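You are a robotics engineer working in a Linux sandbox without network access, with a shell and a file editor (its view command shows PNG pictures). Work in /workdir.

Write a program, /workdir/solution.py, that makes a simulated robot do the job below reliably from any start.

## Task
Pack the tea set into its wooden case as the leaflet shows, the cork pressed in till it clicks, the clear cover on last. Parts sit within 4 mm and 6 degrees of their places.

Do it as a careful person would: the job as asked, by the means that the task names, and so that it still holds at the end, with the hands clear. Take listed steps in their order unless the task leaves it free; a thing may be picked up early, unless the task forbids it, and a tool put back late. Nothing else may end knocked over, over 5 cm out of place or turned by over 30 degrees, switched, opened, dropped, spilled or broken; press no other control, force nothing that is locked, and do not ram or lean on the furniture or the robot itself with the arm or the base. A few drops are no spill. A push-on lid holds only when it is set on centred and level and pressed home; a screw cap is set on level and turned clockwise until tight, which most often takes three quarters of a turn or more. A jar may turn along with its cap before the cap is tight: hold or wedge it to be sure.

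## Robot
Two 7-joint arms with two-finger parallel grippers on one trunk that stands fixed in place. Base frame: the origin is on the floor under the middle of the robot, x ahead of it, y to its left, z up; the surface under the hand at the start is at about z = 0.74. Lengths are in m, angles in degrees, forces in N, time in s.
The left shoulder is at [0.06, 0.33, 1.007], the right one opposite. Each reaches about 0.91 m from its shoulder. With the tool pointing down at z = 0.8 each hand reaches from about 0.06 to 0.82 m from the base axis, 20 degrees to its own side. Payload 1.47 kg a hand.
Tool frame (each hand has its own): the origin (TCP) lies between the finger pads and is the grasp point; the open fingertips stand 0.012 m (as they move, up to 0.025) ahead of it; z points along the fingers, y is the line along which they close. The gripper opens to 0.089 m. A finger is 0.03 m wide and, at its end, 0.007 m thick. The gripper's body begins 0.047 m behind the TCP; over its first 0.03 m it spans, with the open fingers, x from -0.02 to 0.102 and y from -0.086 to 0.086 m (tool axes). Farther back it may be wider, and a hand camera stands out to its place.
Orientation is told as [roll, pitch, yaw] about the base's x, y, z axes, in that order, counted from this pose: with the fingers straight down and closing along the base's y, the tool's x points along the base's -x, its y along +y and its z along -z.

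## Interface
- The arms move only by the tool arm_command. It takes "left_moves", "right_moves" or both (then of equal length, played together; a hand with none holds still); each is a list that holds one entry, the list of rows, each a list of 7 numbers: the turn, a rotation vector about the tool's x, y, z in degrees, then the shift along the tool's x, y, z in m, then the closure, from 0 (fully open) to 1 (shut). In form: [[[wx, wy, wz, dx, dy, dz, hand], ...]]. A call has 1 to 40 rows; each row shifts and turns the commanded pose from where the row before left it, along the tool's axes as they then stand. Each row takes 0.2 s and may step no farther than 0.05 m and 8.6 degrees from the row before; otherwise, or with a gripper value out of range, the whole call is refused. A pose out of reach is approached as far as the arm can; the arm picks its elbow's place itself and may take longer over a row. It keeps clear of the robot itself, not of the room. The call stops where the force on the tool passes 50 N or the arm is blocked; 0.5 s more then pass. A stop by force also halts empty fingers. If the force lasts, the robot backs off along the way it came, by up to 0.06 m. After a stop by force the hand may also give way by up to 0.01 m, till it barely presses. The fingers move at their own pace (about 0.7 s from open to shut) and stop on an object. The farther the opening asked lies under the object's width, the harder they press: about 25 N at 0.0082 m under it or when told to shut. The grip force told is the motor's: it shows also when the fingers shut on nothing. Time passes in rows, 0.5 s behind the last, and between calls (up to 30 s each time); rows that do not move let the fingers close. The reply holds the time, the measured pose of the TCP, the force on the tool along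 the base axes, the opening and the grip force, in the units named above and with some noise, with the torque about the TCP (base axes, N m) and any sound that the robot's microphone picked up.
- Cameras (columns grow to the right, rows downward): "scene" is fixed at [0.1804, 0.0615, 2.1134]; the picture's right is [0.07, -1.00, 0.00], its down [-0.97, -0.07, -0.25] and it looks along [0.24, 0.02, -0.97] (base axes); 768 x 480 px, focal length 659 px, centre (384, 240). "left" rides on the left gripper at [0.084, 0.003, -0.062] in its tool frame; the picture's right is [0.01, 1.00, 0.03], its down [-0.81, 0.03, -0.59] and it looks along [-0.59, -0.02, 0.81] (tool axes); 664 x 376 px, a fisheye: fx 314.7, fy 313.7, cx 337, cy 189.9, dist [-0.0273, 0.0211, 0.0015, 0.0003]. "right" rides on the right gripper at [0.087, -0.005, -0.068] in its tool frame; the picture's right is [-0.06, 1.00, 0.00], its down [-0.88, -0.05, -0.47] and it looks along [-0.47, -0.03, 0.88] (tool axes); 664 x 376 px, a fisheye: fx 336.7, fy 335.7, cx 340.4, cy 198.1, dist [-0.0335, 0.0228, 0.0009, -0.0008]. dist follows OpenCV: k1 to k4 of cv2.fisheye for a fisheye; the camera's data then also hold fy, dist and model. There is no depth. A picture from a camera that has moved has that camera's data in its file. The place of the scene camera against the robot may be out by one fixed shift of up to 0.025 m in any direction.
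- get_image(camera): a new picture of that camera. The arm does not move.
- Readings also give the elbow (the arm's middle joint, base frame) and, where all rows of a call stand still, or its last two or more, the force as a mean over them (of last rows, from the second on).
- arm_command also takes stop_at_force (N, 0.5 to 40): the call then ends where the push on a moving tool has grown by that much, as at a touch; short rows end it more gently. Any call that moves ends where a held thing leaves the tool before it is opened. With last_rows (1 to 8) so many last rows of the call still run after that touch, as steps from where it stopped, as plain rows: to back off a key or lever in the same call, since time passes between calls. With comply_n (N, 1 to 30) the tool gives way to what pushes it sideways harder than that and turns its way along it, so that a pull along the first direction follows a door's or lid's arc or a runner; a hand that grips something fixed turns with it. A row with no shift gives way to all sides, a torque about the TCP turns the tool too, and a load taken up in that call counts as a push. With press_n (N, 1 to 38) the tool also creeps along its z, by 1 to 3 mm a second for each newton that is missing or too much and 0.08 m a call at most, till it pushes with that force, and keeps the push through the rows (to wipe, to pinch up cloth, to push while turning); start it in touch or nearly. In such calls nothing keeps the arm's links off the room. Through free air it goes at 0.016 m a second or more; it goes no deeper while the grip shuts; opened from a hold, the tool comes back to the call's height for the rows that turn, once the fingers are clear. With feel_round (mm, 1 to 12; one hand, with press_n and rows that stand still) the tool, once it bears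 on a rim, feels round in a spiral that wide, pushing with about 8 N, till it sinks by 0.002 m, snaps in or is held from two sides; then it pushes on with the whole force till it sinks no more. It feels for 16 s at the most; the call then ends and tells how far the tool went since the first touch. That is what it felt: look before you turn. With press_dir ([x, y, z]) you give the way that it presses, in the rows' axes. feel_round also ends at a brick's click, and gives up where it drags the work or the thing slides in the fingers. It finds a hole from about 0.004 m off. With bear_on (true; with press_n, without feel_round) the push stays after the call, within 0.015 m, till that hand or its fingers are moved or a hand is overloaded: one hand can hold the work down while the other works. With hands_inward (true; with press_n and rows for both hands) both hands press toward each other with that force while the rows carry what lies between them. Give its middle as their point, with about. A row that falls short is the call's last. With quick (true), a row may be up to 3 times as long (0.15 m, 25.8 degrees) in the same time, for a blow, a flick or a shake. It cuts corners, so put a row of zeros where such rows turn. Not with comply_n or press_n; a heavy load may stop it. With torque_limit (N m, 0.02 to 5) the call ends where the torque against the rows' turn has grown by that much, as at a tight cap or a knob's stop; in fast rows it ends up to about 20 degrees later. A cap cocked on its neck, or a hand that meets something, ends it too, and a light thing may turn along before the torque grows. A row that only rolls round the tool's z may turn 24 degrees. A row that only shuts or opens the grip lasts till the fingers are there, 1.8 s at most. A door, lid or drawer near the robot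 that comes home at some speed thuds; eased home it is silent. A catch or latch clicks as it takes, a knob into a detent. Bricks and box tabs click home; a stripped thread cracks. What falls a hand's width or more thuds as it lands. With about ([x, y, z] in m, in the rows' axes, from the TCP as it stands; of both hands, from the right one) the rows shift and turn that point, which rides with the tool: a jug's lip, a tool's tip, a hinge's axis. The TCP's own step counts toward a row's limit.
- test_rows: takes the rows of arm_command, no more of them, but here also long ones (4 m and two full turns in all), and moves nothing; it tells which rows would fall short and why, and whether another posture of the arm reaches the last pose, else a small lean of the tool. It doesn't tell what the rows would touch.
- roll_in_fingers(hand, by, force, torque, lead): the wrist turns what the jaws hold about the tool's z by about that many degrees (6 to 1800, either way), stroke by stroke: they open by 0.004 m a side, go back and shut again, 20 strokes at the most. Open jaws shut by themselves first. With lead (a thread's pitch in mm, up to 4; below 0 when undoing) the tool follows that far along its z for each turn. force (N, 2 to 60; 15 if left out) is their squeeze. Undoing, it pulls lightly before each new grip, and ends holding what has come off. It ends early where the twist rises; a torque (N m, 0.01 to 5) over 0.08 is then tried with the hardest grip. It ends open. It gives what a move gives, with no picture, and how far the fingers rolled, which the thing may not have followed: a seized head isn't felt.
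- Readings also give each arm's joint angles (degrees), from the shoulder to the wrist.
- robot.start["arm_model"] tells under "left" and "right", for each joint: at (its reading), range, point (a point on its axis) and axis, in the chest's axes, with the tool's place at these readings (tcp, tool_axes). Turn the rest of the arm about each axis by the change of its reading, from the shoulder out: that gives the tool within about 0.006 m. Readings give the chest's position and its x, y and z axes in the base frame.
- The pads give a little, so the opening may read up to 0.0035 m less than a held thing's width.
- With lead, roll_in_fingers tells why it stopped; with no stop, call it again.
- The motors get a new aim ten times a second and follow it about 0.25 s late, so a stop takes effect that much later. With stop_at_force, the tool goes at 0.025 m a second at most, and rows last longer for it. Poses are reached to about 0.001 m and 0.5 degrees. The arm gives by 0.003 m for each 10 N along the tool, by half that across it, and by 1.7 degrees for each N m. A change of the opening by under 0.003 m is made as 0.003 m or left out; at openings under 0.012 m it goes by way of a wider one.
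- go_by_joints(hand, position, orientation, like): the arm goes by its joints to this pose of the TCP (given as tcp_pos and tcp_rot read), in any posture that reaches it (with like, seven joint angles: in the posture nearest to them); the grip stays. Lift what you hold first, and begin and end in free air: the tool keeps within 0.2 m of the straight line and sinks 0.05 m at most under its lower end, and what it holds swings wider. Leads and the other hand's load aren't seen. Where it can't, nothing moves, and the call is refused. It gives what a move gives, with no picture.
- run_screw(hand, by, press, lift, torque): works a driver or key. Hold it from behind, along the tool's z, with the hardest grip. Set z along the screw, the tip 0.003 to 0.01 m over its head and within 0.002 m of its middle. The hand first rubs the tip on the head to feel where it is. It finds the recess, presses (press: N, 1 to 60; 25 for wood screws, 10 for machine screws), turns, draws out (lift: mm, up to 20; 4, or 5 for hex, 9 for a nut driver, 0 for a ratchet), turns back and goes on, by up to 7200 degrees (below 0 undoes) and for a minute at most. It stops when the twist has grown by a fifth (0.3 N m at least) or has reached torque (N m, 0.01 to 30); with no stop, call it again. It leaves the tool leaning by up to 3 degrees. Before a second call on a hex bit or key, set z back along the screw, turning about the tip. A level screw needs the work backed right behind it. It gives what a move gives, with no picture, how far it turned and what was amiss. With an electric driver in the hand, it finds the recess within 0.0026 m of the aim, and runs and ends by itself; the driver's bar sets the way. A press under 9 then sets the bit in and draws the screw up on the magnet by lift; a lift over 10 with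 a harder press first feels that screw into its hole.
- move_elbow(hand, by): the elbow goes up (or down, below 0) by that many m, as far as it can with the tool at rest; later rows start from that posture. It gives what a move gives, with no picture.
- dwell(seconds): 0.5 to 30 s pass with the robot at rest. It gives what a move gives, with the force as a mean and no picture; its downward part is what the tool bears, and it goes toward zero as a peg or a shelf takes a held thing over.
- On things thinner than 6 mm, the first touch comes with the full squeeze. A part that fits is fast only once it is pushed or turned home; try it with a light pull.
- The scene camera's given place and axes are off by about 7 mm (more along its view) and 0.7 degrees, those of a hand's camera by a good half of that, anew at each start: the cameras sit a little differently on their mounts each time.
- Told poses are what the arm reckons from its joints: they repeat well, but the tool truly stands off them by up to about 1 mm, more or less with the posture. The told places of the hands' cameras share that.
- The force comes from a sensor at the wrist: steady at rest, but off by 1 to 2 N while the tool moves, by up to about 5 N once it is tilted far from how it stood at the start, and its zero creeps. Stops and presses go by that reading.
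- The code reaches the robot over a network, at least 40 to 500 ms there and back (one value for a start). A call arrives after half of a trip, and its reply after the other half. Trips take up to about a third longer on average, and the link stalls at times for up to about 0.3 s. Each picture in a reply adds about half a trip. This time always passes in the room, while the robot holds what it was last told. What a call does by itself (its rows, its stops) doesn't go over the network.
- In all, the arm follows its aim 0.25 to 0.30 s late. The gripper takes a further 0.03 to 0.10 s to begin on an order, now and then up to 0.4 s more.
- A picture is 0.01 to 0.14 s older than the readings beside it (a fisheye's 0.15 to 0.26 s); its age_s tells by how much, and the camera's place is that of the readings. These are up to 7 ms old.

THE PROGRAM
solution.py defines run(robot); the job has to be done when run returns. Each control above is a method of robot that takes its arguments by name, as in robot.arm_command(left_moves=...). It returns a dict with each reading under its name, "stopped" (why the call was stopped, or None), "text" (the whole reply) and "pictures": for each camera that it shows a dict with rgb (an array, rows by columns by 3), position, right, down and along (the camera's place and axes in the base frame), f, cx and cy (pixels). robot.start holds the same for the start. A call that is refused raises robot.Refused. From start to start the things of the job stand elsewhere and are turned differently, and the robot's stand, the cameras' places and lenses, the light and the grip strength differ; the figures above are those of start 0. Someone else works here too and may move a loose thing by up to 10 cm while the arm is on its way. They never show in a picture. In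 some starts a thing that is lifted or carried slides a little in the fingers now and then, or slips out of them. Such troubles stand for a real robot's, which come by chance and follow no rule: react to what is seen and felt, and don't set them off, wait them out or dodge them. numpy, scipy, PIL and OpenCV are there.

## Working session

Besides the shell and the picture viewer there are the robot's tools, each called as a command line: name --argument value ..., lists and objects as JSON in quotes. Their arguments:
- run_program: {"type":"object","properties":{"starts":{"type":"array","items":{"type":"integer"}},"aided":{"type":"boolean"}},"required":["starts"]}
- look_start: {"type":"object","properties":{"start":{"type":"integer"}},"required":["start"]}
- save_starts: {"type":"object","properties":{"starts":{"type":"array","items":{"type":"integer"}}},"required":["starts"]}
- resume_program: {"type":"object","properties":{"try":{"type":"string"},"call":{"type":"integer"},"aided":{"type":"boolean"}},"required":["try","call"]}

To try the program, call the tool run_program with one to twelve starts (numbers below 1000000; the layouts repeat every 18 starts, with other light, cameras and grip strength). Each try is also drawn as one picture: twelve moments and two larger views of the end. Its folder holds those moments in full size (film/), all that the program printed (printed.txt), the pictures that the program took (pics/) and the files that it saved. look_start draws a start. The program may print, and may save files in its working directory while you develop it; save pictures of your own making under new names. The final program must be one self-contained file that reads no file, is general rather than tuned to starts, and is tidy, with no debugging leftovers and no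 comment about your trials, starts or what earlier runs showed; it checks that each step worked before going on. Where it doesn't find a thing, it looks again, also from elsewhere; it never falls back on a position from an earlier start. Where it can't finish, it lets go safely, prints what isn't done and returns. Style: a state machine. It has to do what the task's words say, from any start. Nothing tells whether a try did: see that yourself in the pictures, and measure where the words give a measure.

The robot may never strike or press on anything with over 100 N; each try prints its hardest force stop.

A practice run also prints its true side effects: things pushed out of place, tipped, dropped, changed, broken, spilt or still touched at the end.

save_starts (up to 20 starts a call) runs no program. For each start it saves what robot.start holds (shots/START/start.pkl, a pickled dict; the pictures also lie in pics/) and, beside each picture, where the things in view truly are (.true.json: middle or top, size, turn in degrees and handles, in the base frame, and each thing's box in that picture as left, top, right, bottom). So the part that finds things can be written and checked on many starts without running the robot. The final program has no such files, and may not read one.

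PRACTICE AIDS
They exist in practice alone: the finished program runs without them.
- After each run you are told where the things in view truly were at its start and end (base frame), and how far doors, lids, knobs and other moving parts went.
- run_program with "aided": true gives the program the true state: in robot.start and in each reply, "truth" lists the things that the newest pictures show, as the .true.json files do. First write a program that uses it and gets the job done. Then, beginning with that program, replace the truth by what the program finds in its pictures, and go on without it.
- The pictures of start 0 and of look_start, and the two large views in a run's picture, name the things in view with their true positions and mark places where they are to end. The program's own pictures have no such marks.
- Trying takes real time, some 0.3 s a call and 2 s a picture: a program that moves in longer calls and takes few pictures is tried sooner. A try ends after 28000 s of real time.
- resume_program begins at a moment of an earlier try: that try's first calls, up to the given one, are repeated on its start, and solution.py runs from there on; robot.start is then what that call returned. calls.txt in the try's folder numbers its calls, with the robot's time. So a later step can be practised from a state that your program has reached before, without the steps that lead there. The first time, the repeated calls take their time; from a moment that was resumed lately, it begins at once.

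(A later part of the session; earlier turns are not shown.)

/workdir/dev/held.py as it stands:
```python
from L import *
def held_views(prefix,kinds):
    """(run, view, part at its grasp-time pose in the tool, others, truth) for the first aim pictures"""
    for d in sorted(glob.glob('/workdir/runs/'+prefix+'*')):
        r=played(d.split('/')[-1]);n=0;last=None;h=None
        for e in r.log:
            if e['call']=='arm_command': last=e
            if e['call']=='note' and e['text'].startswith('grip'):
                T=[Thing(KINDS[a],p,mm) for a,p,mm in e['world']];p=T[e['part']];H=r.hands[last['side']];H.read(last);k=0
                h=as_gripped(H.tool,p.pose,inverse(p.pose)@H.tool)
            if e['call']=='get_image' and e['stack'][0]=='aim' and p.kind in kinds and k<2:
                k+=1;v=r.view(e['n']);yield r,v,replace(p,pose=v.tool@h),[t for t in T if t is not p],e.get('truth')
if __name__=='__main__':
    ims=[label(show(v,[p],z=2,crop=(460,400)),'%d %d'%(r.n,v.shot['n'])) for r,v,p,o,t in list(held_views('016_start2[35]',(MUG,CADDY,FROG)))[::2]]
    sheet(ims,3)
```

```bash
cd /workdir && cat src/c_view.py src/d_hand.py
```

```text
# ---------------------------------------------------------------- pictures

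# Mean and spread of log(red / green) and log(green / blue), with the grey fingers as white.
PALETTE = {
    "table": ((-0.15, -0.08), (0.045, 0.05)),
    "grey": ((-0.01, 0.01), (0.045, 0.05)),
    "blue": ((-0.38, -0.52), (0.16, 0.16)),
    "green": ((-0.17, 0.85), (0.09, 0.24)),
    "tan": ((0.14, 0.34), (0.055, 0.14)),
    "brown": ((0.37, 0.35), (0.095, 0.18)),
    "red": ((0.9, 0.05), (0.2, 0.15)),
}
WIDEST_RAY = np.radians(57)


def sample(image, pixels):
    """The image at subpixel places, given as an array (..., 2)."""
    flat = pixels.reshape(-1, pixels.shape[-2], 2).astype(np.float32)
    values = cv2.remap(image, flat, None, cv2.INTER_LINEAR, borderMode=cv2.BORDER_REPLICATE)
    return values.reshape(pixels.shape[:-1] + image.shape[2:])


class View:
    """A picture of a hand camera, with the tool's pose and the opening at that moment."""

    def __init__(self, hand, picture, opening):
        self.hand, self.opening = hand, opening
        self.rgb = np.asarray(picture["rgb"])
        self.tool = camera_pose(picture) @ inverse(hand.told_mount)
        self.focal = np.array([picture["f"], picture["fy"]])
        self.centre = np.array([picture["cx"], picture["cy"]]) - 0.5
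        self.distortion = np.r_[np.asarray(picture["dist"])[::-1], 1.0]

    @property
    def camera(self):
        return self.tool @ self.hand.mount

    def pixels(self, points):
        """Where points in the camera's frame show in the picture."""
        aside = np.hypot(points[..., 0], points[..., 1]) + 1e-12
        angle = np.arctan2(aside, points[..., 2])
        bent = angle * np.polyval(self.distortion, angle ** 2)
        return points[..., :2] * (bent / aside)[..., None] * self.focal + self.centre

    def project(self, points):
        return self.pixels(transform(inverse(self.camera), points))

    def rays(self, pixels):
        """The directions in the base frame that the pixels look along."""
        flat = (pixels - self.centre) / self.focal
        angle = bent = length(flat)
        for _ in range(6):
            angle = bent / np.polyval(self.distortion, angle ** 2)
        return np.c_[unit(flat) * np.sin(angle)[:, None], np.cos(angle)] @ self.camera[:3, :3].T

    @cached_property
    def framed(self):
        """1 where the lens gives a usable picture."""
        rows, columns = np.indices(self.rgb.shape[:2])
        mask = length((np.dstack([columns, rows]) - self.centre) / self.focal) < WIDEST_RAY
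        return np.pad(mask[3:-3, 3:-3], 3).astype(np.uint8)

    @cached_property
    def open(self):
        """1 where the picture shows the room and not the fingers."""
        fingers = np.zeros_like(self.framed)
        for solid in both_fingers(FINGER + [KNUCKLE], self.opening):
            corners = self.pixels(transform(inverse(self.hand.mount), solid))
            cv2.fillConvexPoly(fingers, cv2.convexHull(corners.round().astype(np.int32)), 1)
        return self.framed & (1 - cv2.dilate(fingers, np.ones((9, 9), np.uint8)))

    def chroma(self):
        logs = np.log(cv2.GaussianBlur(self.rgb.astype(np.float32), (0, 0), 1.0) * self.hand.white + 6)
        return logs[..., :2] - logs[..., 1:]

    @cached_property
    def colours(self):
        """For each colour, how likely each pixel is to have it (0 to 255)."""
        chroma = self.chroma()
        odds = {}
        for name, (mean, spread) in self.hand.palette.items():
            distance = (((chroma - np.float32(mean)) / np.float32(spread)) ** 2).sum(axis=2)
            odds[name] = (1 + distance / 8) ** -5
        total = sum(odds.values()) + 0.004
        odds["wood"] = odds["tan"] + odds["brown"]
        odds["bark"] = odds["wood"] + odds["grey"]
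        return {name: (255 * value / total).astype(np.uint8) for name, value in odds.items()}

    def colour_at(self, name, pixels):
        return sample(self.colours[name], pixels) / np.float32(255)


def camera_pose(picture):
    matrix = pose(picture["position"])
    axes = np.c_[picture["right"], picture["down"], picture["along"]]
    matrix[:3, :3] = Rotation.from_matrix(axes).as_matrix()
    return matrix


# ---------------------------------------------------------------- fitting outlines

def silhouette(solids, eye, spacing):
    """Points on the common silhouette of convex solids as seen from eye, with outward normals."""
    cones, pieces = [], []
    for solid in solids:
        rays = unit(solid - eye)
        middle = unit(rays.mean(axis=0))
        flat = rays @ np.linalg.svd(middle[None])[2][1:].T / np.maximum(rays @ middle, 0.02)[:, None]
        first = cv2.convexHull(np.float32(1000 * flat), returnPoints=False)[:, 0]
        second = np.roll(first, -1)
        normals = unit(np.cross(rays[first], rays[second]))
        normals *= -np.sign(normals @ middle)[:, None]
        along = np.r_[0, np.cumsum(length(rays[first] - rays[second]))]
        marks = np.arange(spacing / 2, along[-1], spacing)
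        edge = np.searchsorted(along, marks) - 1
        share = ((marks - along[edge]) / np.diff(along)[edge])[:, None]
        cones.append(normals)
        pieces.append((solid[first[edge]] * (1 - share) + solid[second[edge]] * share, normals[edge]))
    kept = []
    for own, (points, normals) in zip(cones, pieces):
        outside = np.ones(len(points), bool)
        for cone, beyond in product(cones, (0.002, 0.009)):
            if cone is not own:
                outside &= ((unit(points - eye) + beyond * normals) @ cone.T).max(axis=1) > 0
        kept.append(np.c_[points, normals][outside])
    return np.hsplit(np.concatenate(kept), 2)


def hidden(eye, points, solids, margin=1.2 * MM):
    """Which of the points lie behind or within the solids (given by their faces)."""
    blocked = np.zeros(len(points), bool)
    for planes in solids:
        slope = (points - eye) @ planes[:, :3].T + 1e-12
        crossing = (margin - planes[:, :3] @ eye - planes[:, 3]) / slope
        enter = np.where(slope < 0, crossing, 0).max(axis=1)
        blocked |= enter < np.minimum(np.where(slope > 0, crossing, 1).min(axis=1), 1)
    return blocked


@dataclass(eq=False)
class Sighting:
    """An outline expected in a view; place(x) takes the outline's points to the camera's frame."""
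    view: View
    outline: Outline
    place: callable
    blockers: list = ()

    def expected(self, x):
        """The outline's visible points, with their pixels and outward directions in the picture."""
        view, matrix = self.view, self.place(x)
        eye = inverse(matrix)[:3, 3]
        points, normals = silhouette(self.outline.solids, eye, 0.011)
        seen = transform(matrix, points)
        pixels = view.pixels(seen)
        keep = self.outline.where(*points.T) if self.outline.where else np.ones(len(points), bool)
        if len(points):
            keep &= sample(view.framed if self.outline.colour == "dark" else view.open, pixels) > 0
        if not self.outline.colour:
            keep &= (unit(points * (1, 1, 0)) * unit(eye - points)).sum(axis=1) > 0.05
        keep &= ~hidden(view.camera[:3, 3], transform(view.camera, seen), self.blockers)
        normals = unit(normals @ matrix[:3, :3].T)
        along = unit(view.pixels(seen + 1e-4 * np.cross(normals, unit(seen))) - pixels)
        return points[keep], pixels[keep], np.c_[-along[:, 1], along[:, 0]][keep]

    def edges(self, x, reach):
        """For each visible point, the best edge within reach (pixels) across the outline."""
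        points, pixels, outward = self.expected(x)
        if not len(points):
            return points, pixels, outward, np.zeros(0)
        offsets = np.arange(-reach - 3, reach + 3.1, 0.5)
        line = pixels[:, None] + outward[:, None] * offsets[:, None]
        along = (outward[:, ::-1] * (1, -1))[:, None]
        image = self.view.rgb.astype(np.float32)
        profile = np.mean([sample(image, line + aside * along) for aside in (-1.3, 0, 1.3)], axis=0)
        slope = 2 * gaussian_filter1d(profile, 1.6, axis=1, order=1, mode="nearest")
        brighter = slope.mean(axis=2)
        strength = np.hypot(brighter, 1.5 * length(slope - brighter[..., None]))
        if self.outline.colour in ("", "dark"):
            fitting = 1.0 * (brighter > 0)
        else:
            colour = self.view.colour_at(self.outline.colour, line)
            fitting = np.roll(colour, 4, axis=1) * (1 - 0.6 * np.roll(colour, -5, axis=1))
        peak = (strength >= np.roll(strength, 1, axis=1)) & (strength >= np.roll(strength, -1, axis=1))
        merit = peak * (np.abs(offsets) <= reach) * fitting * strength ** 2 / (strength ** 2 + 16)
        best = np.clip((merit * np.exp(-0.5 * (offsets / reach) ** 2)).argmax(axis=1), 1, len(offsets) - 2)
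        index = np.arange(len(points))
        before, at, after = (strength[index, best + k] for k in (-1, 0, 1))
        offset = offsets[best] + 0.25 * np.clip((before - after) / (before - 2 * at + after - 1e-9), -1, 1)
        return points, pixels + outward * offset[:, None], outward, np.clip(4 * merit[index, best] - 0.2, 0, 1)


@dataclass
class Fit:
    x: np.ndarray
    support: float      # the share of the visible outline that lies on an edge
    count: int          # the number of outline points on an edge


def fit(sightings, spread, reaches=(8, 4, 2), start=None):
    """Robust least squares for the parameters x, which are near zero within spread."""
    spread = np.asarray(spread, float)
    x = np.zeros(len(spread)) if start is None else np.array(start, float)
    for reach in reaches:
        edges = [sighting.edges(x, reach) for sighting in sightings]
        trust = np.concatenate([edge[3] for edge in edges])

        def misses(at):
            return np.concatenate([((s.view.pixels(transform(s.place(at), points)) - found) * outward).sum(axis=1)
                                   for s, (points, found, outward, _) in zip(sightings, edges)])

        miss = misses(x)
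        slopes = np.stack([(misses(x + 0.01 * step) - miss) / 0.01 for step in np.diag(spread)], axis=1)
        change = np.zeros(len(x))
        for softness in np.geomspace(reach, max(reach / 5, 0.5), 8):
            weights = trust / (1 + ((miss + slopes @ change) / softness) ** 2)
            change = -np.linalg.solve(slopes.T * weights @ slopes + np.eye(len(x)),
                                      slopes.T @ (weights * miss) + x / spread)
        x = x + change * spread
    on_edge = (np.abs(misses(x)) < 1.2) & (trust > 0.2)
    return Fit(x, on_edge.sum() / max(len(on_edge), 1), int(on_edge.sum()))


# ---------------------------------------------------------------- the arms

class Trouble(Exception):
    """A step did not work."""


class Hand:
    """One arm with its gripper and its camera."""

    ROW_SHIFT, ROW_TURN = 0.04, 8.0

    def __init__(self, robot, side):
        self.robot, self.side = robot, side
        start = robot.start
        model = start["arm_model"][side]
        joints = np.array(model["point"])
        tool_z = np.array(model["tool_axes"])[2]
        self.shoulder = joints[0] + start["chest position"]
        self.stretch = length(joints[3] - joints[0]) + length(joints[4] - joints[3])
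        self.wrist_back = (model["tcp"] - joints[4]) @ tool_z
        self.wrist_aside = length(np.cross(model["tcp"] - joints[4], tool_z))
        self.swing_sense, self.roll_sense = np.sign(model["axis"][0][2]), -np.sign(model["axis"][6] @ tool_z)
        self.closure = 0.0
        self.held = None        # the pose, in the tool frame, of the part that it holds
        self.heard = ""
        self.read(start)
        self.aim = self.tool
        self.told_mount = self.mount = inverse(self.tool) @ camera_pose(start["pictures"][side])
        self.white = np.ones(3, np.float32)
        self.palette = dict(PALETTE)

    def read(self, reply):
        roll, pitch, yaw = reply[f"{self.side}_tcp_rot"]
        self.tool = pose(reply[f"{self.side}_tcp_pos"], yaw, pitch, roll) @ FINGERS_DOWN
        self.opening = reply[f"{self.side}_grip_width"]
        self.force = np.array(reply[f"{self.side}_force"])
        self.joints = reply[f"{self.side}_joint angles"]
        self.twist, self.roll = abs(self.joints[2]), self.roll_sense * self.joints[6]

    def look(self):
        return View(self, self.robot.get_image(camera=self.side)["pictures"][self.side], self.opening)

    def bearing(self, position):
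        """The direction (degrees) and level distance of a position from the shoulder."""
        x, y = position[:2] - self.shoulder[:2]
        return np.degrees(np.arctan2(y, x)), np.hypot(x, y)

    def roll_for(self, tool):
        """About the last joint's angle at a pose; it is 180 with the camera facing the shoulder."""
        return wrapped(yaw_of(tool @ FINGERS_DOWN) - self.bearing(tool[:3, 3])[0] + 180)

    def slack(self, tool):
        """How far the arm is from being stretched, and from being folded, at a pose."""
        arm = tool[:3, 3] - self.wrist_back * tool[:3, 2] - self.shoulder
        along = arm @ tool[:3, 2]
        span = np.hypot(length(arm - along * tool[:3, 2]) - self.wrist_aside, along)
        return self.stretch - 0.005 - span, span - 0.155

    def eased(self, tool):
        """The pose, leaning about the fingertips as little as it takes to be in reach, and that lean."""
        stretched, folded = self.slack(tool)
        if min(stretched, folded) >= 0:
            return tool, 0.0
        axis = tool[:3, :3].T @ unit(np.cross(tool[:3, 3] - self.shoulder, UP)) * (1 if stretched < 0 else -1)
        tips = pose((0, 0, 0.02))
        for lean in np.arange(0.5, 40, 0.5):
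            leaning = tool @ tips @ motion(np.r_[0, 0, 0, lean * axis]) @ inverse(tips)
            if min(self.slack(leaning)) >= 0:
                return leaning, lean
        return tool, np.inf

    def play(self, poses, **options):
        """Moves through the poses, one a row. Returns why it stopped early, or None."""
        for first in range(0, len(poses), 40):
            rows = []
            for goal in poses[first:first + 40]:
                step = step_between(self.aim, goal)
                rows.append([float(value) for value in (*step[3:], *step[:3], self.closure)])
                self.aim = goal
            reply = self.robot.arm_command(**{f"{self.side}_moves": [rows]}, **options)
            self.read(reply)
            self.heard = reply["text"].lower()
            lag = step_between(self.aim, self.tool)
            astray = reply["stopped"] or length(lag[:3]) > 2 * MM or length(lag[3:]) > 1
            self.aim = self.tool if astray else self.aim @ motion(0.2 * lag)
            if self.held is not None and ("left the tool" in self.heard or self.opening < 2 * MM):
                self.held = None
                raise Trouble("the part slipped out of the fingers")
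            if reply["stopped"]:
                return reply["stopped"]
        return None

    def between(self, start, goal, shift=ROW_SHIFT):
        """Poses on the straight way from start to goal, a row apart."""
        step = step_between(start, goal)
        count = int(np.ceil(max(length(step[:3]) / shift, length(step[3:]) / self.ROW_TURN, 1e-6)))
        return [start @ motion(step * k / count) for k in range(1, count + 1)]

    def through(self, stations, shift=ROW_SHIFT):
        return [tool for start, goal in zip([self.aim] + stations, stations) for tool in self.between(start, goal, shift)]

    def go(self, *stations, shift=ROW_SHIFT):
        """Moves through free air on straight lines and comes to rest."""
        for way in (stations, stations[-1:]):
            stopped = self.play(self.through([*way, way[-1]], shift))
            miss = step_between(way[-1], self.tool)
            if stopped:
                raise Trouble(f"the {self.side} arm met something on its way")
            if length(miss[:3]) < 3 * MM and length(miss[3:]) < 2:
                return
        raise Trouble(f"the {self.side} arm does not reach")

    def feel(self, goal, force, shift):
        """Moves toward goal until it is there or touches something. Tells whether it touched."""
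        return self.play(self.through([goal], shift), stop_at_force=force) is not None

    def arc(self, goal, z):
        """Poses at height z that swing round the shoulder, the way that the last joint allows."""
        def spread_out(tool, roll):
            upright = tool @ FINGERS_DOWN
            direction, distance = self.bearing(tool[:3, 3])
            yaw = yaw_of(upright)
            lean = step_between(pose(tool[:3, 3], yaw), upright)[3:]
            expected = direction + roll - 180
            return np.r_[direction, distance, expected + wrapped(yaw - expected), lean]

        start, end = spread_out(self.aim, self.roll), spread_out(goal, self.roll_for(goal))
        change = np.abs(end - start)
        way = np.hypot(np.radians(change[0]) * max(start[1], end[1]), change[1])
        count = int(max(way / self.ROW_SHIFT, length(change[2:]) / self.ROW_TURN) * 1.05) + 2
        poses = []
        for direction, distance, yaw, *lean in np.linspace(start, end, count):
            position = transform(pose((*self.shoulder[:2], z), direction), (distance, 0, 0))
            poses.append(self.eased(pose(position, yaw) @ motion((0, 0, 0, *lean)) @ FINGERS_DOWN)[0])
        return poses

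    def travel(self, goal, z):
        """Goes to height z, swings over to the goal and goes to its height."""
        self.go(*self.arc(goal, z), self.eased(goal)[0])

    def set_opening(self, opening, wait=True):
        self.closure = float(np.clip(1 - opening / FULL_OPENING, 0, 1))
        if wait:
            self.play([self.aim] * 2)

    def facing(self, position, pitch=0.0):
        """A pose with the camera on the robot's side, turned as little as the last joint allows."""
        yaw = min(0.0, self.bearing(np.asarray(position))[0] - 20)
        return pose(position, yaw, pitch) @ FINGERS_DOWN

    def park(self):
        """Moves out of the way and untwists the upper arm, which winds up over many moves."""
        goal = self.facing(self.shoulder + (0.24, 0.14 * np.sign(self.shoulder[1]), 0.03))
        if length(goal[:3, 3] - self.tool[:3, 3]) > 0.02:
            self.travel(goal, goal[2, 3])
        if self.twist > 25:
            like = np.array([self.swing_sense * self.bearing(goal[:3, 3])[0], -40, 0, 140, 0, 80,
                             self.roll_sense * self.roll_for(goal)])
            with suppress(self.robot.Refused):
                self.read(self.robot.go_by_joints(hand=self.side, position=goal[:3, 3].tolist(), like=like.tolist(),
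                                                  orientation=[0, 0, float(yaw_of(goal @ FINGERS_DOWN))]))
                self.aim = self.tool
```

```bash
cd /workdir && cat src/e_calib.py src/f_find.py src/g_plan.py dev/hooks.py dev/ed.py
```

```text
# ---------------------------------------------------------------- calibration

MOUNT_SPREAD = (5 * MM, 5 * MM, 7 * MM, 0.35, 0.35, 0.35)


def blended(views):
    """One view for each opening: the mean of its pictures, in which only the fingers stay sharp."""
    groups = {}
    for view in views:
        groups.setdefault(round(view.opening, 2), []).append(view)
    blends = []
    for group in groups.values():
        blend = copy(group[0])
        blend.rgb = np.mean([view.rgb for view in group], axis=0, dtype=np.float32)
        blend.opening = np.mean([view.opening for view in group])
        blends.append(blend)
    return blends


def finger_outline(opening):
    return Outline("dark", both_fingers(FINGER, opening), lambda x, y, z: z > fingertip(opening) - 0.028)


def finger_sightings(blends, mount):
    """The fingers in the blended views, where mount(x) is the camera's pose on the tool."""
    return [Sighting(view, finger_outline(view.opening), lambda x: inverse(mount(x))) for view in blends]


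def calibrate_on_fingers(hand, blends):
    """Finds where the camera sits from where the fingers show, and takes their grey as white."""
    sightings = finger_sightings(blends, lambda x: hand.told_mount @ motion(x))
    shifts = block(*(np.arange(-size, size + 1, 1.5) * MM for size in (12, 12, 18)))
    contrast = np.zeros(len(shifts))
    for sighting in sightings:
        view = sighting.view
        points, _, outward = sighting.expected(np.zeros(6))
        pixels = view.pixels(transform(inverse(hand.told_mount), points) - shifts[:, None])
        light = cv2.GaussianBlur(np.log(view.rgb.max(axis=2) + 10), (0, 0), 1.5)
        contrast += np.clip(sample(light, pixels + 3 * outward) - sample(light, pixels - 3 * outward), -0.5, 0.5).sum(axis=1)
    found = fit(sightings, MOUNT_SPREAD, (6, 3, 2), np.r_[shifts[contrast.argmax()], 0, 0, 0])
    if found.support < 0.6:
        raise Trouble(f"the {hand.side} camera does not show the fingers clearly")
    hand.mount = hand.told_mount @ motion(found.x)
    flanks = [np.concatenate(both_fingers([block((15.7,), (3.5, 4.5, 5.5), range(-24, -5))], view.opening))
              for view in blends]
    grey = np.median(np.concatenate([sample(view.rgb, view.pixels(transform(inverse(hand.mount), points)))
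                                     for view, points in zip(blends, flanks)]), axis=0)
    hand.white = np.float32(grey.mean() / grey)


def calibrate_on_case(case, views, blends):
    """Fits the case's pose, the set's scale and both cameras' mounts to all views together."""
    hands = list(blends)

    def mount(hand):
        first = 5 + 6 * hands.index(hand)
        return lambda x: hand.told_mount @ motion(x[first:first + 6])

    def in_camera(view):
        return lambda x: inverse(view.tool @ mount(view.hand)(x)) @ scaled(case.pose @ pose(x[:3], x[3]), case.mm * (1 + x[4]))

    sightings = [Sighting(view, CASE.outlines[0], in_camera(view)) for view in views]
    for hand in hands:
        sightings += finger_sightings(blends[hand], mount(hand)) * 3
    start = np.r_[np.zeros(5), np.concatenate([step_between(hand.told_mount, hand.mount) for hand in hands])]
    found = fit(sightings, (0.02, 0.02, 0.02, 5, 0.1) + MOUNT_SPREAD * len(hands), (16, 10, 6, 3, 2), start)
    for hand in hands:
        hand.mount = mount(hand)(found.x)
    case.pose, case.mm = case.pose @ pose(found.x[:3], found.x[3]), case.mm * (1 + found.x[4])
    return found


def learn_colour(name, points, views):
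    """Takes the shade of a colour from how the points show in the views."""
    seen = [sample(view.chroma(), pixels)[sample(view.open, pixels) > 0]
            for view in views for pixels in [view.project(points)]]
    for view in views:
        view.hand.palette[name] = (np.median(np.concatenate(seen), axis=0), PALETTE[name][1])
        vars(view).pop("colours", None)


# ---------------------------------------------------------------- finding the things

def edge_field(image):
    """Edges as complex numbers: the square of their strength, at twice their angle."""
    image = cv2.GaussianBlur(image, (0, 0), 0.7)
    down, right = np.gradient(np.atleast_3d(image), axis=(0, 1))
    return ((down + 1j * right) ** 2).sum(axis=2)


def correlated(image, kernel):
    return sum(cv2.filter2D(np.float32(part(image)), -1, np.float32(part(kernel)), borderType=cv2.BORDER_CONSTANT)
               for part in (np.real, np.imag) if part(kernel).any()) / np.abs(kernel).sum()


class Chart:
    """Top-down maps of a patch of the table, merged from several views."""

    def __init__(self, views, centre, halves, step):
        self.views, self.step = views, step
        axes = [np.arange(middle - half, middle + half, step) for middle, half in zip(centre, halves)]
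        self.places = np.float32(np.dstack(np.meshgrid(*axes, [0], indexing="ij")))

    def merged(self, z, values):
        """The mean over the views of values(view, pixels) at height z; steep views count most."""
        points, total, weight = self.places + UP * z, 0, 0
        for view in self.views:
            pixels = view.project(points)
            share = sample(view.open, pixels) * unit(view.camera[:3, 3] - points)[..., 2] ** 4
            total, weight = total + share * values(view, pixels), weight + share
        return total / (weight + 1e-12)

    def colour(self, z, name):
        return self.merged(z, lambda view, pixels: view.colour_at(name, pixels))

    def edges(self, z):
        def clear_edges(view, pixels):
            edges = edge_field(np.float32(sample(view.rgb, pixels)))
            return edges / (np.abs(edges) + 20)
        return self.merged(z, clear_edges)

    def footprint(self, corners, yaw=0.0, grown=0.0):
        """A small map that is 1 under the corners' hull."""
        cells = transform(pose(yaw=yaw), corners)[:, :2] / self.step
        half = int(np.abs(cells).max() + 0.025 / self.step)
        planes = ConvexHull(cells).equations
        outside = (np.moveaxis(np.mgrid[-half:half + 1, -half:half + 1], 0, 2) @ planes[:, :2].T + planes[:, 2]).max(axis=2)
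        return np.float32(np.clip(0.5 + grown / self.step - outside, 0, 1))

    def share(self, colour, corners, yaw=0.0):
        """At each place, how much of the footprint has the colour."""
        return correlated(colour, self.footprint(corners, yaw))

    def contrast(self, colour, corners, yaw=0.0, band=12 * MM):
        """At each place, how much more colour lies within the footprint than around it."""
        around = self.footprint(corners, yaw, band) - self.footprint(corners, yaw, 2 * MM)
        return self.share(colour, corners, yaw) - correlated(colour, around)

    def rim(self, edges, corners, yaw=0.0):
        """At each place, how well the edges follow the footprint's outline."""
        return correlated(edges, edge_field(self.footprint(corners, yaw)))

    def peaks(self, scores, yaws, z, apart=(0.03, 0.03)):
        """The poses and scores of the peaks in the score maps (one for each yaw), best first."""
        best, turn = np.max(scores, axis=0), np.argmax(scores, axis=0)
        while best.max() > 0.15:
            cell = np.unravel_index(best.argmax(), best.shape)
            place = pose(self.places[cell] + UP * z, yaws[turn[cell]])
            yield place, best[cell]
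            best = best * (np.abs(transform(inverse(place), self.places)[..., :2]) > apart).any(axis=2)


def measure(thing, views, others, spread, frame=None):
    """The pose that best fits the thing's outlines in the views, and the fit.

    spread tells how far it may be shifted (mm) and turned (degrees) in the axes of frame.
    """
    frame = thing.pose if frame is None else frame
    local = inverse(frame) @ thing.pose
    spread = np.array(spread) * (MM, MM, MM, 1, 1, thing.kind.grip_turn > 15) + 1e-5
    blockers = [solid for other in others if other is not thing and other.kind not in (COVER, REST, LEAFLET)
                and length(other.position - thing.position) < 0.25 for solid in other.solids()]
    sightings = [Sighting(view, outline, lambda x, to_camera=inverse(view.camera) @ frame:
                          to_camera @ motion(x) @ scaled(local, thing.mm), blockers)
                 for view in views for outline in thing.kind.outlines]
    found = fit(sightings, spread, (4, 2, 2))
    for start in [np.zeros(6)] + [side * step for step in np.diag(spread) for side in (1, -1)
                                  if step[:3].sum() > 1.6 * MM or step[3:].sum() > 2.5]:
        if found.support < 0.9 and len(views) < 3:
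            found = max(found, fit(sightings, spread, (8, 4, 2, 2), start), key=lambda entry: entry.support)
    return frame @ motion(found.x) @ local, found


def arm_offset(side, view, held):
    """The shift that makes the other hand's view agree with the fingers of the hand that holds a part."""
    fingers = Sighting(side, finger_outline(view.opening), lambda x: inverse(side.camera) @ shifted(view.tool, -x),
                       held.solids())
    found = fit([fingers], [1.5 * MM] * 3, (6, 3, 2))
    arm_offset.f = found
    return found.x * (found.support > 0.6)


def standing(place, z):
    """The upright pose at height z that is nearest to a fitted one."""
    return pose((*place[:2, 3], z), yaw_of(place))


def nearest_views(views, position, count=4):
    showing = [view for view in views if sample(view.open, view.project(position[None]))[0]]
    return sorted(showing, key=lambda view: length(view.camera[:3, 3] - position))[:count]


def find_case(views, z):
    chart = Chart(views, (0.5, 0.1), (0.45, 0.75), 6 * MM)
    wood, yaws = chart.colour(z + 0.02, "wood"), np.arange(-180, 0, 3)
    found = []
    for mm in np.arange(0.88, 1.13, 0.04) * MM:
        scores = [chart.contrast(wood, slab(120, 85, 0, 0) * mm, yaw) for yaw in yaws]
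        found += [(score, Thing(CASE, place, mm)) for place, score in islice(chart.peaks(scores, yaws, z), 1)]
    score, case = max(found, key=lambda entry: entry[0], default=(0, None))
    if score < 0.4:
        raise Trouble("the case is not to be seen")
    return case


def find_leaflet(views, case):
    z, middle = case.position[2], case.points((0, 220, 0))
    chart = Chart(views, middle, (0.4, 0.4), 6 * MM)
    table, yaws = chart.colour(z, "table"), yaw_of(case.pose) + np.arange(-24, 25, 3)
    behind = length(chart.places[..., :2] - middle[:2]) < 0.15
    scores = [behind * chart.contrast(-table, block((-0.21, 0.21), (0, 0.1), (0,)), yaw, 20 * MM) for yaw in yaws]
    return [Thing(LEAFLET, place, MM) for place, _ in islice(chart.peaks(scores, yaws, z), 1)]


def spots(chart, kind, case):
    """Poses on the table where the chart shows something like a part of this kind."""
    z, mm, yaws = case.position[2], case.mm, [0]
    if kind is COVER:
        handle, frame, yaws = chart.colour(z + 106 * mm, "wood"), chart.edges(z + 90 * mm), np.arange(0, 180, 2)
        scores = [chart.contrast(handle, slab(35, 7, 0, 0) * mm, yaw) / 3
                  + chart.rim(frame, slab(109, 75.5, 0, 0) * mm, yaw) for yaw in yaws]
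    elif kind in DIVIDERS:
        z, top = z + GROOVE * mm, z + (GROOVE + kind.height) * mm
        tan, yaws = chart.colour(top, "tan"), np.arange(0, 180, 5)
        scores = [chart.contrast(tan, kind.corners * (mm, 2 * mm, 0), yaw) for yaw in yaws]
        for place, _ in islice(chart.peaks(scores, yaws, z), 1):
            chart = Chart(chart.views, place[:3, 3], (0.17, 0.17), 1.25 * MM)
            tan, edges, yaws = chart.colour(top, "tan"), chart.edges(top), yaw_of(place) + np.arange(-20, 20, 0.8)
            scores = [chart.rim(edges, kind.corners * mm, yaw) * chart.share(tan, kind.corners * mm, yaw) ** 2
                      for yaw in yaws]
    elif kind is FROG:
        scores = [chart.contrast(chart.colour(z + 44 * mm, "green"), lathe((13 * mm, 0)))]
    else:
        level, disc = z + (11 if kind is LID else kind.height - 1) * mm, lathe((kind.radius * mm, 0))
        scores = [chart.rim(chart.edges(level), disc) * np.sqrt(np.abs(chart.share(chart.colour(level, kind.colour), disc)))]
    return chart.peaks(scores, yaws, z, kind.halves * mm + 2 * MM)


def find_parts(kinds, chart, case, known):
    """Things of the wanted kinds in the chart, apart from the known ones; the best fits win."""
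    def crowded(thing, others):
        return any(other.kind.outlines and overlap(thing, other) for other in others)

    candidates = []
    for kind in set(kinds):
        for place, score in islice(spots(chart, kind, case), 2 if kind in (COVER, LONG) else 7):
            thing = Thing(kind, place, case.mm)
            views = nearest_views(chart.views, thing.position)
            if views and not crowded(thing, known):
                thing.pose, found = measure(thing, views, known, (4, 4, 0, 0, 0, 2))
                thing.dbg = (score, found.support)
                if found.support > 0.45:
                    candidates.append((found.support + min(score, 0.6) / 2, thing))
    wanted, parts = list(kinds), []
    for _, thing in sorted(candidates, key=lambda entry: (entry[1].kind is SHORT, -entry[0])):
        if thing.kind in wanted and not crowded(thing, parts):
            wanted.remove(thing.kind)
            parts.append(thing)
    find_parts.c = candidates
    return parts


def overlap(thing, other):
    """Whether the middle of either thing lies within the footprint of the other."""
    return any(np.all(np.abs(transform(inverse(b.pose), a.position)[:2]) < b.kind.halves * b.mm + 2 * MM)
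               for a, b in ((thing, other), (other, thing)))


# ---------------------------------------------------------------- choosing a grasp

@dataclass
class Grasp:
    hand: Hand
    hold: np.ndarray        # the tool's pose in the part's frame
    spin: float             # the turn of the part on its place, one under which it looks the same
    cost: float


def wide_opening(thing):
    """The opening for taking a thing."""
    return thing.kind.width * thing.mm + (8 if thing.kind in DIVIDERS else 12) * MM


def loose_opening(thing):
    """The opening for letting go of a thing."""
    return max(thing.kind.width * thing.mm + 6 * MM, 13 * MM)


def solids_near(things, position, reach=0.2):
    return [solid for thing in things if length((thing.position - position)[:2]) < reach + thing.kind.radius * thing.mm
            for solid in thing.solids()]


def as_gripped(tool, place, hold):
    """A thing's pose in the tool frame once the pads have squared it up between them."""
    relative = inverse(tool @ FINGERS_DOWN) @ place
    pitch = np.degrees(np.arctan2(relative[0, 2], relative[2, 2]))
    return FINGERS_DOWN @ pose(relative[:3, 3] * (1, 0, 1), pitch=pitch) @ pose(yaw=-yaw_of(hold @ FINGERS_DOWN))


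def strain(hand, tool, opening, solids):
    """The cost of a pose, for little room round the gripper and for an awkward arm."""
    room = clearance(transform(tool, hand_points(opening)), solids) / MM
    roll, distance = abs(hand.roll_for(tool)), hand.bearing(tool[:3, 3])[1]
    if roll > 166 or room < -1:
        return np.inf
    return 12 * np.exp(-room / 1.5) + np.exp(-room / 10) + (roll / 166) ** 12 + 2 * (distance / 0.72) ** 8


def takes(hands, thing, others):
    """The ways to take a thing, as (cost, hand, hold, its pose in the tool frame), cheapest first."""
    kind, solids, ways = thing.kind, solids_near(others, thing.position), []
    for hand, (offset, fingertips, cost), turn in product(hands, kind.grips, range(0, 360, kind.grip_turn)):
        height = fingertips * thing.mm + fingertip(kind.width * thing.mm)
        hold = pose(yaw=turn) @ pose((-offset * thing.mm, 0, height)) @ FINGERS_DOWN
        tool, lean = hand.eased(thing.pose @ hold)
        askew = abs(np.degrees(np.arcsin(tool[2, 1])))
        if lean <= 20 and askew <= 6:
            cost += strain(hand, tool, wide_opening(thing), solids) + 0.3 * lean + askew
            ways.append((cost, hand, hold, as_gripped(tool, thing.pose, hold)))
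    return sorted((way for way in ways if np.isfinite(way[0])), key=lambda way: way[0])


def plan_grasp(hands, thing, goal, others, limit=np.inf):
    """The cheapest grasp with which one hand takes the thing and sets it at the goal, if any."""
    solids, best = solids_near(others, goal[:3, 3]), None
    for cost, hand, hold, held in takes(hands, thing, others):
        if cost >= limit:
            break
        for spin in range(0, 360, thing.kind.period):
            tool = goal @ pose(yaw=spin) @ inverse(held)
            if min(hand.slack(tool) + hand.slack(raised(tool, thing.kind.hover))) >= 0:
                swing = abs(hand.roll_for(tool) - hand.roll_for(thing.pose @ hold))
                total = cost + strain(hand, tool, loose_opening(thing), solids) + swing / 300
                if total < limit:
                    best, limit = Grasp(hand, hold, spin, total), total
    return best


def lookout(hand, worker, part, others):
    """A pose from which the hand's camera sees the face of the part that the worker holds."""
    solids = solids_near(others, part.position, 0.35)
    gripper = [faces(transform(worker.tool, hand_points(worker.opening)))]
    inward = -np.sign(hand.shoulder[1])
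    ways = []
    for apart, past in product(range(55, 170, 5), (0, 20, -20)):
        direction = worker.bearing(part.position)[0] + inward * apart
        position = transform(pose(part.position, direction), (-0.22, 0, 0.11))
        tool = pose(position, direction + past, -22) @ FINGERS_DOWN
        body = transform(tool, hand_points(FULL_OPENING))
        if (min(hand.slack(tool)) > 0.01 and abs(hand.roll_for(tool)) < 158
                and clearance(body, solids) > 0.025 and clearance(body, gripper) > 0.05):
            unseen = hidden((tool @ hand.mount)[:3, 3], part.points(part.kind.skin) - 0.03 * UP, solids).mean()
            edge_on = np.cos(np.radians(direction - yaw_of(part.pose))) ** 4
            swing = abs(hand.roll_for(tool) - hand.roll)
            ways.append((unseen + 2 * edge_on + (45 / apart) ** 4 + abs(past) / 200 + swing / 1500, tool))
    if not ways:
        raise Trouble("the other hand finds no place to watch from")
    return min(ways, key=lambda way: way[0])[1]




# ---- development hooks (not part of the final program)
import pickle as _pk, sys as _sys, time as _time, traceback as _tb
_LOG = []; _CAP = 600
class _Spy:
    def __init__(self, robot):
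        self._r = robot; self.start = robot.start; self.Refused = robot.Refused; self.truth = robot.start.get('truth'); self.n = 0
    def __getattr__(self, name):
        f = getattr(self._r, name)
        def call(**kw):
            if self.n > _CAP: raise RuntimeError('call cap')
            r = f(**kw); self.n += 1
            st = [x.name for x in _tb.extract_stack()[:-1]]
            st = st[len(st) - st[::-1].index('run'):]
            e = {k: v for k, v in r.items() if k not in ('pictures',)}
            e.update(call=name, n=self.n, stack=st, kw={k: (v if 'moves' not in k else len(v[0])) for k, v in kw.items()}, cpu=_time.process_time())
            if r.get('pictures'): e['pics'] = {c: {k: v for k, v in p.items() if k != 'rgb'} for c, p in r['pictures'].items()}
            h = _sys._getframe(1).f_locals.get('self')
            if hasattr(h, 'aim'): e['aim'] = h.aim.copy(); e['side'] = h.side
            if 'truth' in r: self.truth = r['truth']
            if name != 'get_image': e.pop('truth', None)
            _LOG.append(e)
            return r
        return call
def note(*a, **k):
    p = _sys._getframe(1).f_locals.get('self')
    if hasattr(p, 'things'):
        k['world'] = [(t.kind.name, t.pose.copy(), t.mm) for t in p.things]; k['part'] = p.things.index(p.part) if p.part in p.things else None
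    if 'things' in k: k['things'] = [(t.kind.name, t.pose.copy(), t.mm) for t in k['things']]
    _LOG.append({'call': 'note', 'text': ' '.join(str(x) for x in a), **k})
_run = run
def run(robot):
    np.set_printoptions(suppress=True, precision=4, linewidth=200)
    try:
        _run(_Spy(robot))
    except Exception:
        x = _sys.exc_info(); print('EXC', repr(x[1]), [(f.name, f.lineno) for f in _tb.extract_tb(x[2])[3:]])
    finally:
        s = {k: v for k, v in robot.start.items() if k != 'pictures'}
        s['pics'] = {c: {k: v for k, v in p.items() if k != 'rgb'} for c, p in robot.start['pictures'].items()}
        _pk.dump((s, _LOG), open('log.pkl', 'wb'))
def sub(f,*pairs):
    p='/workdir/src/'+f+'.py';s=open(p).read()
    for a,b in zip(pairs[::2],pairs[1::2]):
        assert s.count(a)==1,(f,s.count(a),a[:70])
        s=s.replace(a,b)
    open(p,'w').write(s)
def method(f,name,new):
    """replaces a def (top level or method) by new text ('' deletes)"""
    import ast
    p='/workdir/src/'+f+'.py';s=open(p).read();L=s.split('\n')
    n=[x for x in ast.walk(ast.parse(s)) if isinstance(x,(ast.FunctionDef,ast.ClassDef)) and x.name==name]
    if len(n)>1: n=[x for x in n if x.col_offset==len(new.lstrip('\n'))-len(new.lstrip())]
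    assert len(n)==1,(name,len(n));n=n[0]
    a=min([n.lineno]+[d.lineno for d in n.decorator_list])-1
    if new: L[a:n.end_lineno]=new.strip('\n').split('\n')
    else: del L[a:n.end_lineno+(1 if n.col_offset else 2)]
    open(p,'w').write('\n'.join(L))
```

```bash
cd /workdir/dev && ls && cat L.py fin.py t18.py lg.py snd.py && ls ../runs | tail -12 && df -h /workdir | tail -1
```

```text
L.py
ba.py
base.py
col.py
collect.py
colplot.py
ed.py
f1.py
f2.py
f3.py
fin.py
geo.py
held.py
hooks.py
lay.py
lg.py
mk.sh
mont.py
off.py
pc.py
pv.py
snd.py
sol_016.py
src_014
st.py
t1.py
t10.py
t11.py
t12.py
t14.py
t15.py
t16.py
t17.py
t18.py
t2.py
t3.py
t4.py
t5.py
t6.py
t7.py
t8.py
t9.py
tx.py
x1.py
x2.py
"""offline loader: from L import *  gives the solution's names and Run(dir)"""
import glob,pickle,json,os,sys,time
for _f in sorted(glob.glob('/workdir/src/*.py')): exec(compile(open(_f).read(),_f,'exec'))
np.set_printoptions(suppress=True,precision=3,linewidth=220)
NAMES={'long divider':LONG,'short divider':SHORT,'small blue cup':CUP,'white brewing mug':MUG,'steel infuser':INFUSER,'white mug lid':LID,'small red caddy':CADDY,'tea frog':FROG,'clear cover':COVER,'cork stopper':CORK,'tea set case':CASE}
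def true_scale(start):
    t=json.load(open(f'/workdir/shots/{start%18}/pics/000_scene.true.json'))['things']
    nom={'long divider':[195,5,28],'short divider':[128],'tea set case':[230,163,31],'divider rest':[110,125,14],'clear cover':[220.4,153.4,113]}
    a=[(x['size'][i]*1000,n) for x in t if x['name'] in nom for i,n in enumerate(nom[x['name']])]
    return (max((u-0.5)/n for u,n in a)+min((u+0.5)/n for u,n in a))/2
class Run:
    def __init__(s,d):
        s.dir=d=d if d.startswith('/') else '/workdir/runs/'+d; s.n=int(d.split('start')[-1].split('_')[0]); s.mm=true_scale(s.n)*MM
        s.start,s.log=pickle.load(open(d+'/log.pkl','rb')); s.start['pictures']=s.start['pics']
        for c,p in s.start['pics'].items(): p['rgb']=cv2.imread(f'{d}/pics/000_{c}.png')[:,:,::-1].copy()
        s.hands={h:Hand(s,h) for h in ('left','right')}
        fs=sorted([f for f in glob.glob(d+'/pics/*.png') if '/000_' not in f],key=lambda f:int(os.path.basename(f).split('_')[0]))
        s.shots=[];last=s.start;tag='';k=0;s.truth=list(s.start.get('truth') or [])
        for e in s.log:
            if e['call']=='note': tag=e['text']
            elif e['call']=='get_image':
                c=e['kw']['camera'];s.shots.append(dict(tag=tag,cam=c,file=fs[k] if k<len(fs) else None,pic=e['pics'][c],w=last.get(c+'_grip_width'),truth=e.get('truth'),stack=e['stack'],n=e['n'],last=last));k+=1
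                for a in e.get('truth') or []:
                    if tag=='survey' and not any(a['name']==b['name'] and length(np.array(a['centre'])-b['centre'])<0.005 for b in s.truth): s.truth.append(a)
            elif 't' in e: last=e
    def view(s,sh):
        if isinstance(sh,int): sh=[x for x in s.shots if x['n']==sh][0]
        v=View(s.hands[sh['cam']],dict(sh['pic'],rgb=cv2.imread(sh['file'])[:,:,::-1].copy()),sh['w']);v.shot=sh;return v
    def views(s,tag): return [s.view(x) for x in s.shots if x['tag'].startswith(tag)]
    def things(s,truth=None):
        return [Thing(NAMES[a['name']],pose((*a['centre'][:2],a['foot_top_z'][0]),a['yaw']),s.mm) for a in truth or s.truth if a['name'] in NAMES]
COL=sorted(glob.glob('/workdir/runs/00[78]_start*'),key=lambda d:int(d.split('start')[-1]))
def show(view,things=(),z=2,g=0.7,crop=None,blockers=True):
    im=cv2.resize((255*(view.rgb[:,:,::-1]/255.)**g).astype(np.uint8),None,fx=z,fy=z,interpolation=cv2.INTER_CUBIC)
    for t in things:
        for o in t.kind.outlines:
            _,px,n=Sighting(view,o,lambda x:inverse(view.camera)@scaled(t.pose,t.mm),[s for u in things if u is not t and blockers and u.kind is not COVER for s in u.solids()]).expected(0)
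            for u in (px+.5)*z-.5: cv2.circle(im,(int(u[0]*16),int(u[1]*16)),12,(0,255,255),-1,cv2.LINE_AA,4)
    if crop is not None:
        c=(view.project(things[0].points([[0,0,things[0].kind.height/2]]))[0]+.5)*z
        im=cv2.getRectSubPix(im,crop,(float(c[0]),float(c[1])))
    return im[::-1,::-1].copy()
def sheet(ims,cols,out='/workdir/my/a.png',scale=1):
    from mont import mont
    mont(out,ims,cols,scale,rot=False)
def label(im,t): cv2.putText(im,str(t),(4,16),0,0.5,(255,255,255),2);cv2.putText(im,str(t),(4,16),0,0.5,(0,0,255),1);return im
def calibrated(d):
    """Run with mounts and white from a cached truth-started calibration"""
    r=Run(d);f=r.dir+'/cal.pkl'
    if not os.path.exists(f):
        V=r.views('survey')+r.views('case')
        B={h:blended([v for v in V if v.hand is h]) for h in r.hands.values()}
        for h in B: calibrate_on_fingers(h,B[h])
        case=[t for t in r.things() if t.kind is CASE][0]
        calibrate_on_case(case,V,B)
        pickle.dump(({k:(h.mount,h.white) for k,h in r.hands.items()},case.pose,case.mm),open(f,'wb'))
    m,p,mm=pickle.load(open(f,'rb'))
    for k,h in r.hands.items(): h.mount,h.white=m[k]
    r.case=Thing(CASE,p,mm)
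    V=r.views('survey');learn_colour('table',r.case.points(lathe((150,0),(175,0),(200,0))),V);learn_colour('brown',r.case.points(lathe((20,FLOOR),(40,FLOOR))),V)
    return r
KINDS={k.name:k for k in list(globals().values()) if isinstance(k,Kind)}
def played(d):
    """a Packer run: calibrated as in the run"""
    r=Run(sorted(glob.glob('/workdir/runs/'+d+'*'))[0])
    for e in r.log:
        if 'hands' in e:
            for k,h in r.hands.items(): h.mount,h.white,h.palette=e['hands'][k]
    return r
def world(r,n):
    """things as believed at the first note after call n, and the part"""
    k=0
    for e in r.log:
        k=e.get('n',k)
        if k>=n and 'world' in e:
            T=[Thing(KINDS[a],p,mm) for a,p,mm in e['world']];return T,(T[e['part']] if e['part'] is not None else None)
"""python3 dev/fin.py RUNGLOB : last true poses against the seats (aided runs)"""
from L import *
for d in sorted(glob.glob('/workdir/runs/'+sys.argv[1]+'*')):
    if not os.path.exists(d+'/log.pkl'): continue
    s,log=pickle.load(open(d+'/log.pkl','rb'));mm=true_scale(int(d.split('start')[-1]));T={}
    for e in log:
        new={}
        for a in e.get('truth') or []: new.setdefault(a['name'],[]).append(a)
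        for k,v in new.items():
            if len(v)>=len(T.get(k,[])): T[k]=v
    c=T['tea set case'][0];C=pose((*c['centre'][:2],c['foot_top_z'][0]),c['yaw']);o=[]
    for st in leaflet_steps():
        E=[(transform(inverse(C),a['centre'])*1000-(np.array(st.seat)+(0,0,st.kind.height/2))*mm,a) for k,v in T.items() if NAMES.get(k) is st.kind for a in v]
        e,a=min(E,key=lambda x:length(x[0]))
        o.append('%s %.0f,%.0f,%.0f'%(st.kind.name[:3],*e)+('/t%d'%a['tilt'] if a['tilt']>1 else '')+('/y%d'%wrapped(a['yaw']-c['yaw']) if st.kind is FROG else '')+('!!' if length(e[:2])>3.3 else ''))
    print(d.split('start')[-1],' '.join(o).replace('-0','0'))
from held import *
from lg import truth_err
from collections import defaultdict
K=np.r_[[1000]*3,1,1,1];R=defaultdict(list);F=defaultdict(list)
for r,v,p,o,t in held_views(sys.argv[1],(MUG,CADDY,CUP,FROG,CORK,INFUSER,LID,COVER)):
    for i,ol in enumerate(p.kind.outlines):
        s=Sighting(v,ol,lambda x:inverse(v.camera)@scaled(p.pose,p.mm));P,f,n,w=s.edges(0,4)
        if not len(P): continue
        c=transform(s.place(0),P);d=((f-v.pixels(c))*n).sum(1)*length(c)/v.focal[0]/p.mm
        q=transform(inverse(v.tool),p.points(P))-transform(inverse(v.tool),p.position);a=np.abs(np.degrees(np.arctan2(q[:,1],q[:,0])))
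        for k in range(6):
            m=(a//30==k)&(w>0.3)
            if m.sum()>2: R[p.kind.name,i,k].append((np.median(d[m]),P[m,2].mean()))
    place,f=measure(p,[v],[],(2,0.3,1,0.1,3,0.2),v.tool@pose((0,0,0.015)));F[p.kind.name].append(np.r_[(f.x*K)[[0,2,4]],f.support,(inverse(v.tool)@place-inverse(v.tool)@p.pose)[0,3]*1000])
for name in F:
    print(name,'x z pitch sup footx: median',np.median(F[name],0).round(1),'mad',(1.5*np.median(abs(F[name]-np.median(F[name],0)),0)).round(1))
    for i in range(3):
        x=['a%d z%.0f %.1f±%.1f'%(k*30+15,np.mean(R[name,i,k],0)[1],np.median(R[name,i,k],0)[0],np.std(R[name,i,k],0)[0]) for k in range(6) if len(R[name,i,k])>3]
        if x: print('    ',i,' | '.join(x))
"""python3 dev/lg.py RUNGLOB [regex] : notes of a run, with errors against the truth (mm in case axes, tilt believed/true)"""
import re
from L import *
def truth_err(kind,P,mm,truth,axes):
    c=transform(P,(0,0,kind.height/2*mm));A=[a for a in truth or [] if NAMES.get(a['name']) is kind]
    if not A: return None
    a=min(A,key=lambda a:length(c-a['centre']))
    return np.r_[(c-a['centre'])@axes[:3,:3]*1000,wrapped(yaw_of(P)-a['yaw'],kind.period if kind.period>15 else 180) if kind.grip_turn>15 or kind.period>15 else 0,tilt_of(P),a['tilt']]
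def notes(d):
    s,log=pickle.load(open(d+'/log.pkl','rb'));n=0;t=0;truth=None
    for e in log:
        n=e.get('n',n);t=e.get('t',t);truth=e.get('truth',truth);err=None;name=''
        x=e['text'] if e['call']=='note' else ('STOP '+str(e.get('stopped'))[14:90]+' '+e['stack'][0] if e.get('stopped') and 'as much as' not in e['stopped'] else None)
        if not x: continue
        w=x.split()[0]
        if e.get('part') is not None: name=e['world'][e['part']][0]
        if w in ('locate','held','check'): k,P,mm=e['world'][e['part']];err=truth_err(KINDS[k],P,mm,truth,e['world'][0][1])
        if w=='target': k,P,mm=[a for a in e['world'] if a[0]==x.split()[1]][0];err=truth_err(KINDS[k],P,mm,truth,e['world'][0][1])
        yield n,t,re.sub(r'\s+',' ',x).replace('[ ','[').replace('-0. ','0 ').replace('0. ','0 '),err,name,e
if __name__=='__main__':
  for d in sorted(glob.glob('/workdir/runs/'+sys.argv[1]+'*')):
    print('==',d.split('/')[-1])
    for n,t,x,err,name,e in notes(d):
        if len(sys.argv)>3 and not int(sys.argv[3])<=n<=int(sys.argv[4]): continue
        if (re.search(sys.argv[2],x) if len(sys.argv)>2 and sys.argv[2] else not re.match('state|locate|lower False|hook False',x)): print(n,x,name if x[0].isupper() else '','' if err is None else 'ERR '+' '.join('%.1f'%v for v in err))
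import sys,pickle,glob,re
for d in sorted(glob.glob('/workdir/runs/'+sys.argv[1]+'*/log.pkl')):
    s,l=pickle.load(open(d,'rb'));print(d[14:26])
    for e in l:
        if 'n' in e and e['call']!='get_image':
            x=[a for a in e['text'].split('\n') if not re.match('t:|left_|right_|chest|stopped in row.*as much|(left|right) joints allow',a)]
            if x and e['call']!='go_by_joints': print('  ',e['n'],e['stack'][0],' '.join(x)[:int(sys.argv[2]) if len(sys.argv)>2 else 150])
014_start3
015_start19
015_start22
015_start23
015_start3
016_start19
016_start22
016_start23
016_start24
016_start25
016_start3
017_start3
/dev/vda        252G  2.6G   79G   4% /
```

```bash
cd /workdir && tail -45 solution.py; ls runs/016_start3; cat runs/016_start3/printed.txt | tail -30
```

```text
import numpy as np, re
def run(robot):
    def m(rows, tag='', **k):
        r = robot.arm_command(left_moves=[rows], **k)
        x=[a for a in r['text'].split('\n') if not re.match('t:|left_|right_|chest|(left|right) joints allow',a)]
        print(tag, r['t'], r['left_tcp_pos'], r['left_tcp_rot'], r['left_force'], r['left_moment'], ' '.join(x)[:90]); return r
    z = lambda d, c, n=1: [[0,0,0,0,0,d,c]]*n
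    m(z(0,0.4,2)); m(z(-0.01,0.4,3)+z(0,1,4)); m(z(0.002,1,14),'touch',stop_at_force=4)
    for f in (10,20,30,38): m(z(0,1,8),'comply %d'%f,press_n=f,comply_n=2)
    m(z(0,1,2),'still'); m(z(-0.01,1,3),'up'); m(z(0.002,1,20),'touch',stop_at_force=4)
    m(z(0,1,12),'plain',press_n=38)
    m(z(0,1,2),'still'); m(z(-0.01,1,3),'up')
    m(z(-0.02,1,3),'up'); robot.get_image(camera='left')
calls.txt
film
film.png
log.pkl
pics
printed.txt
solution.py
The tea set is packed.
```

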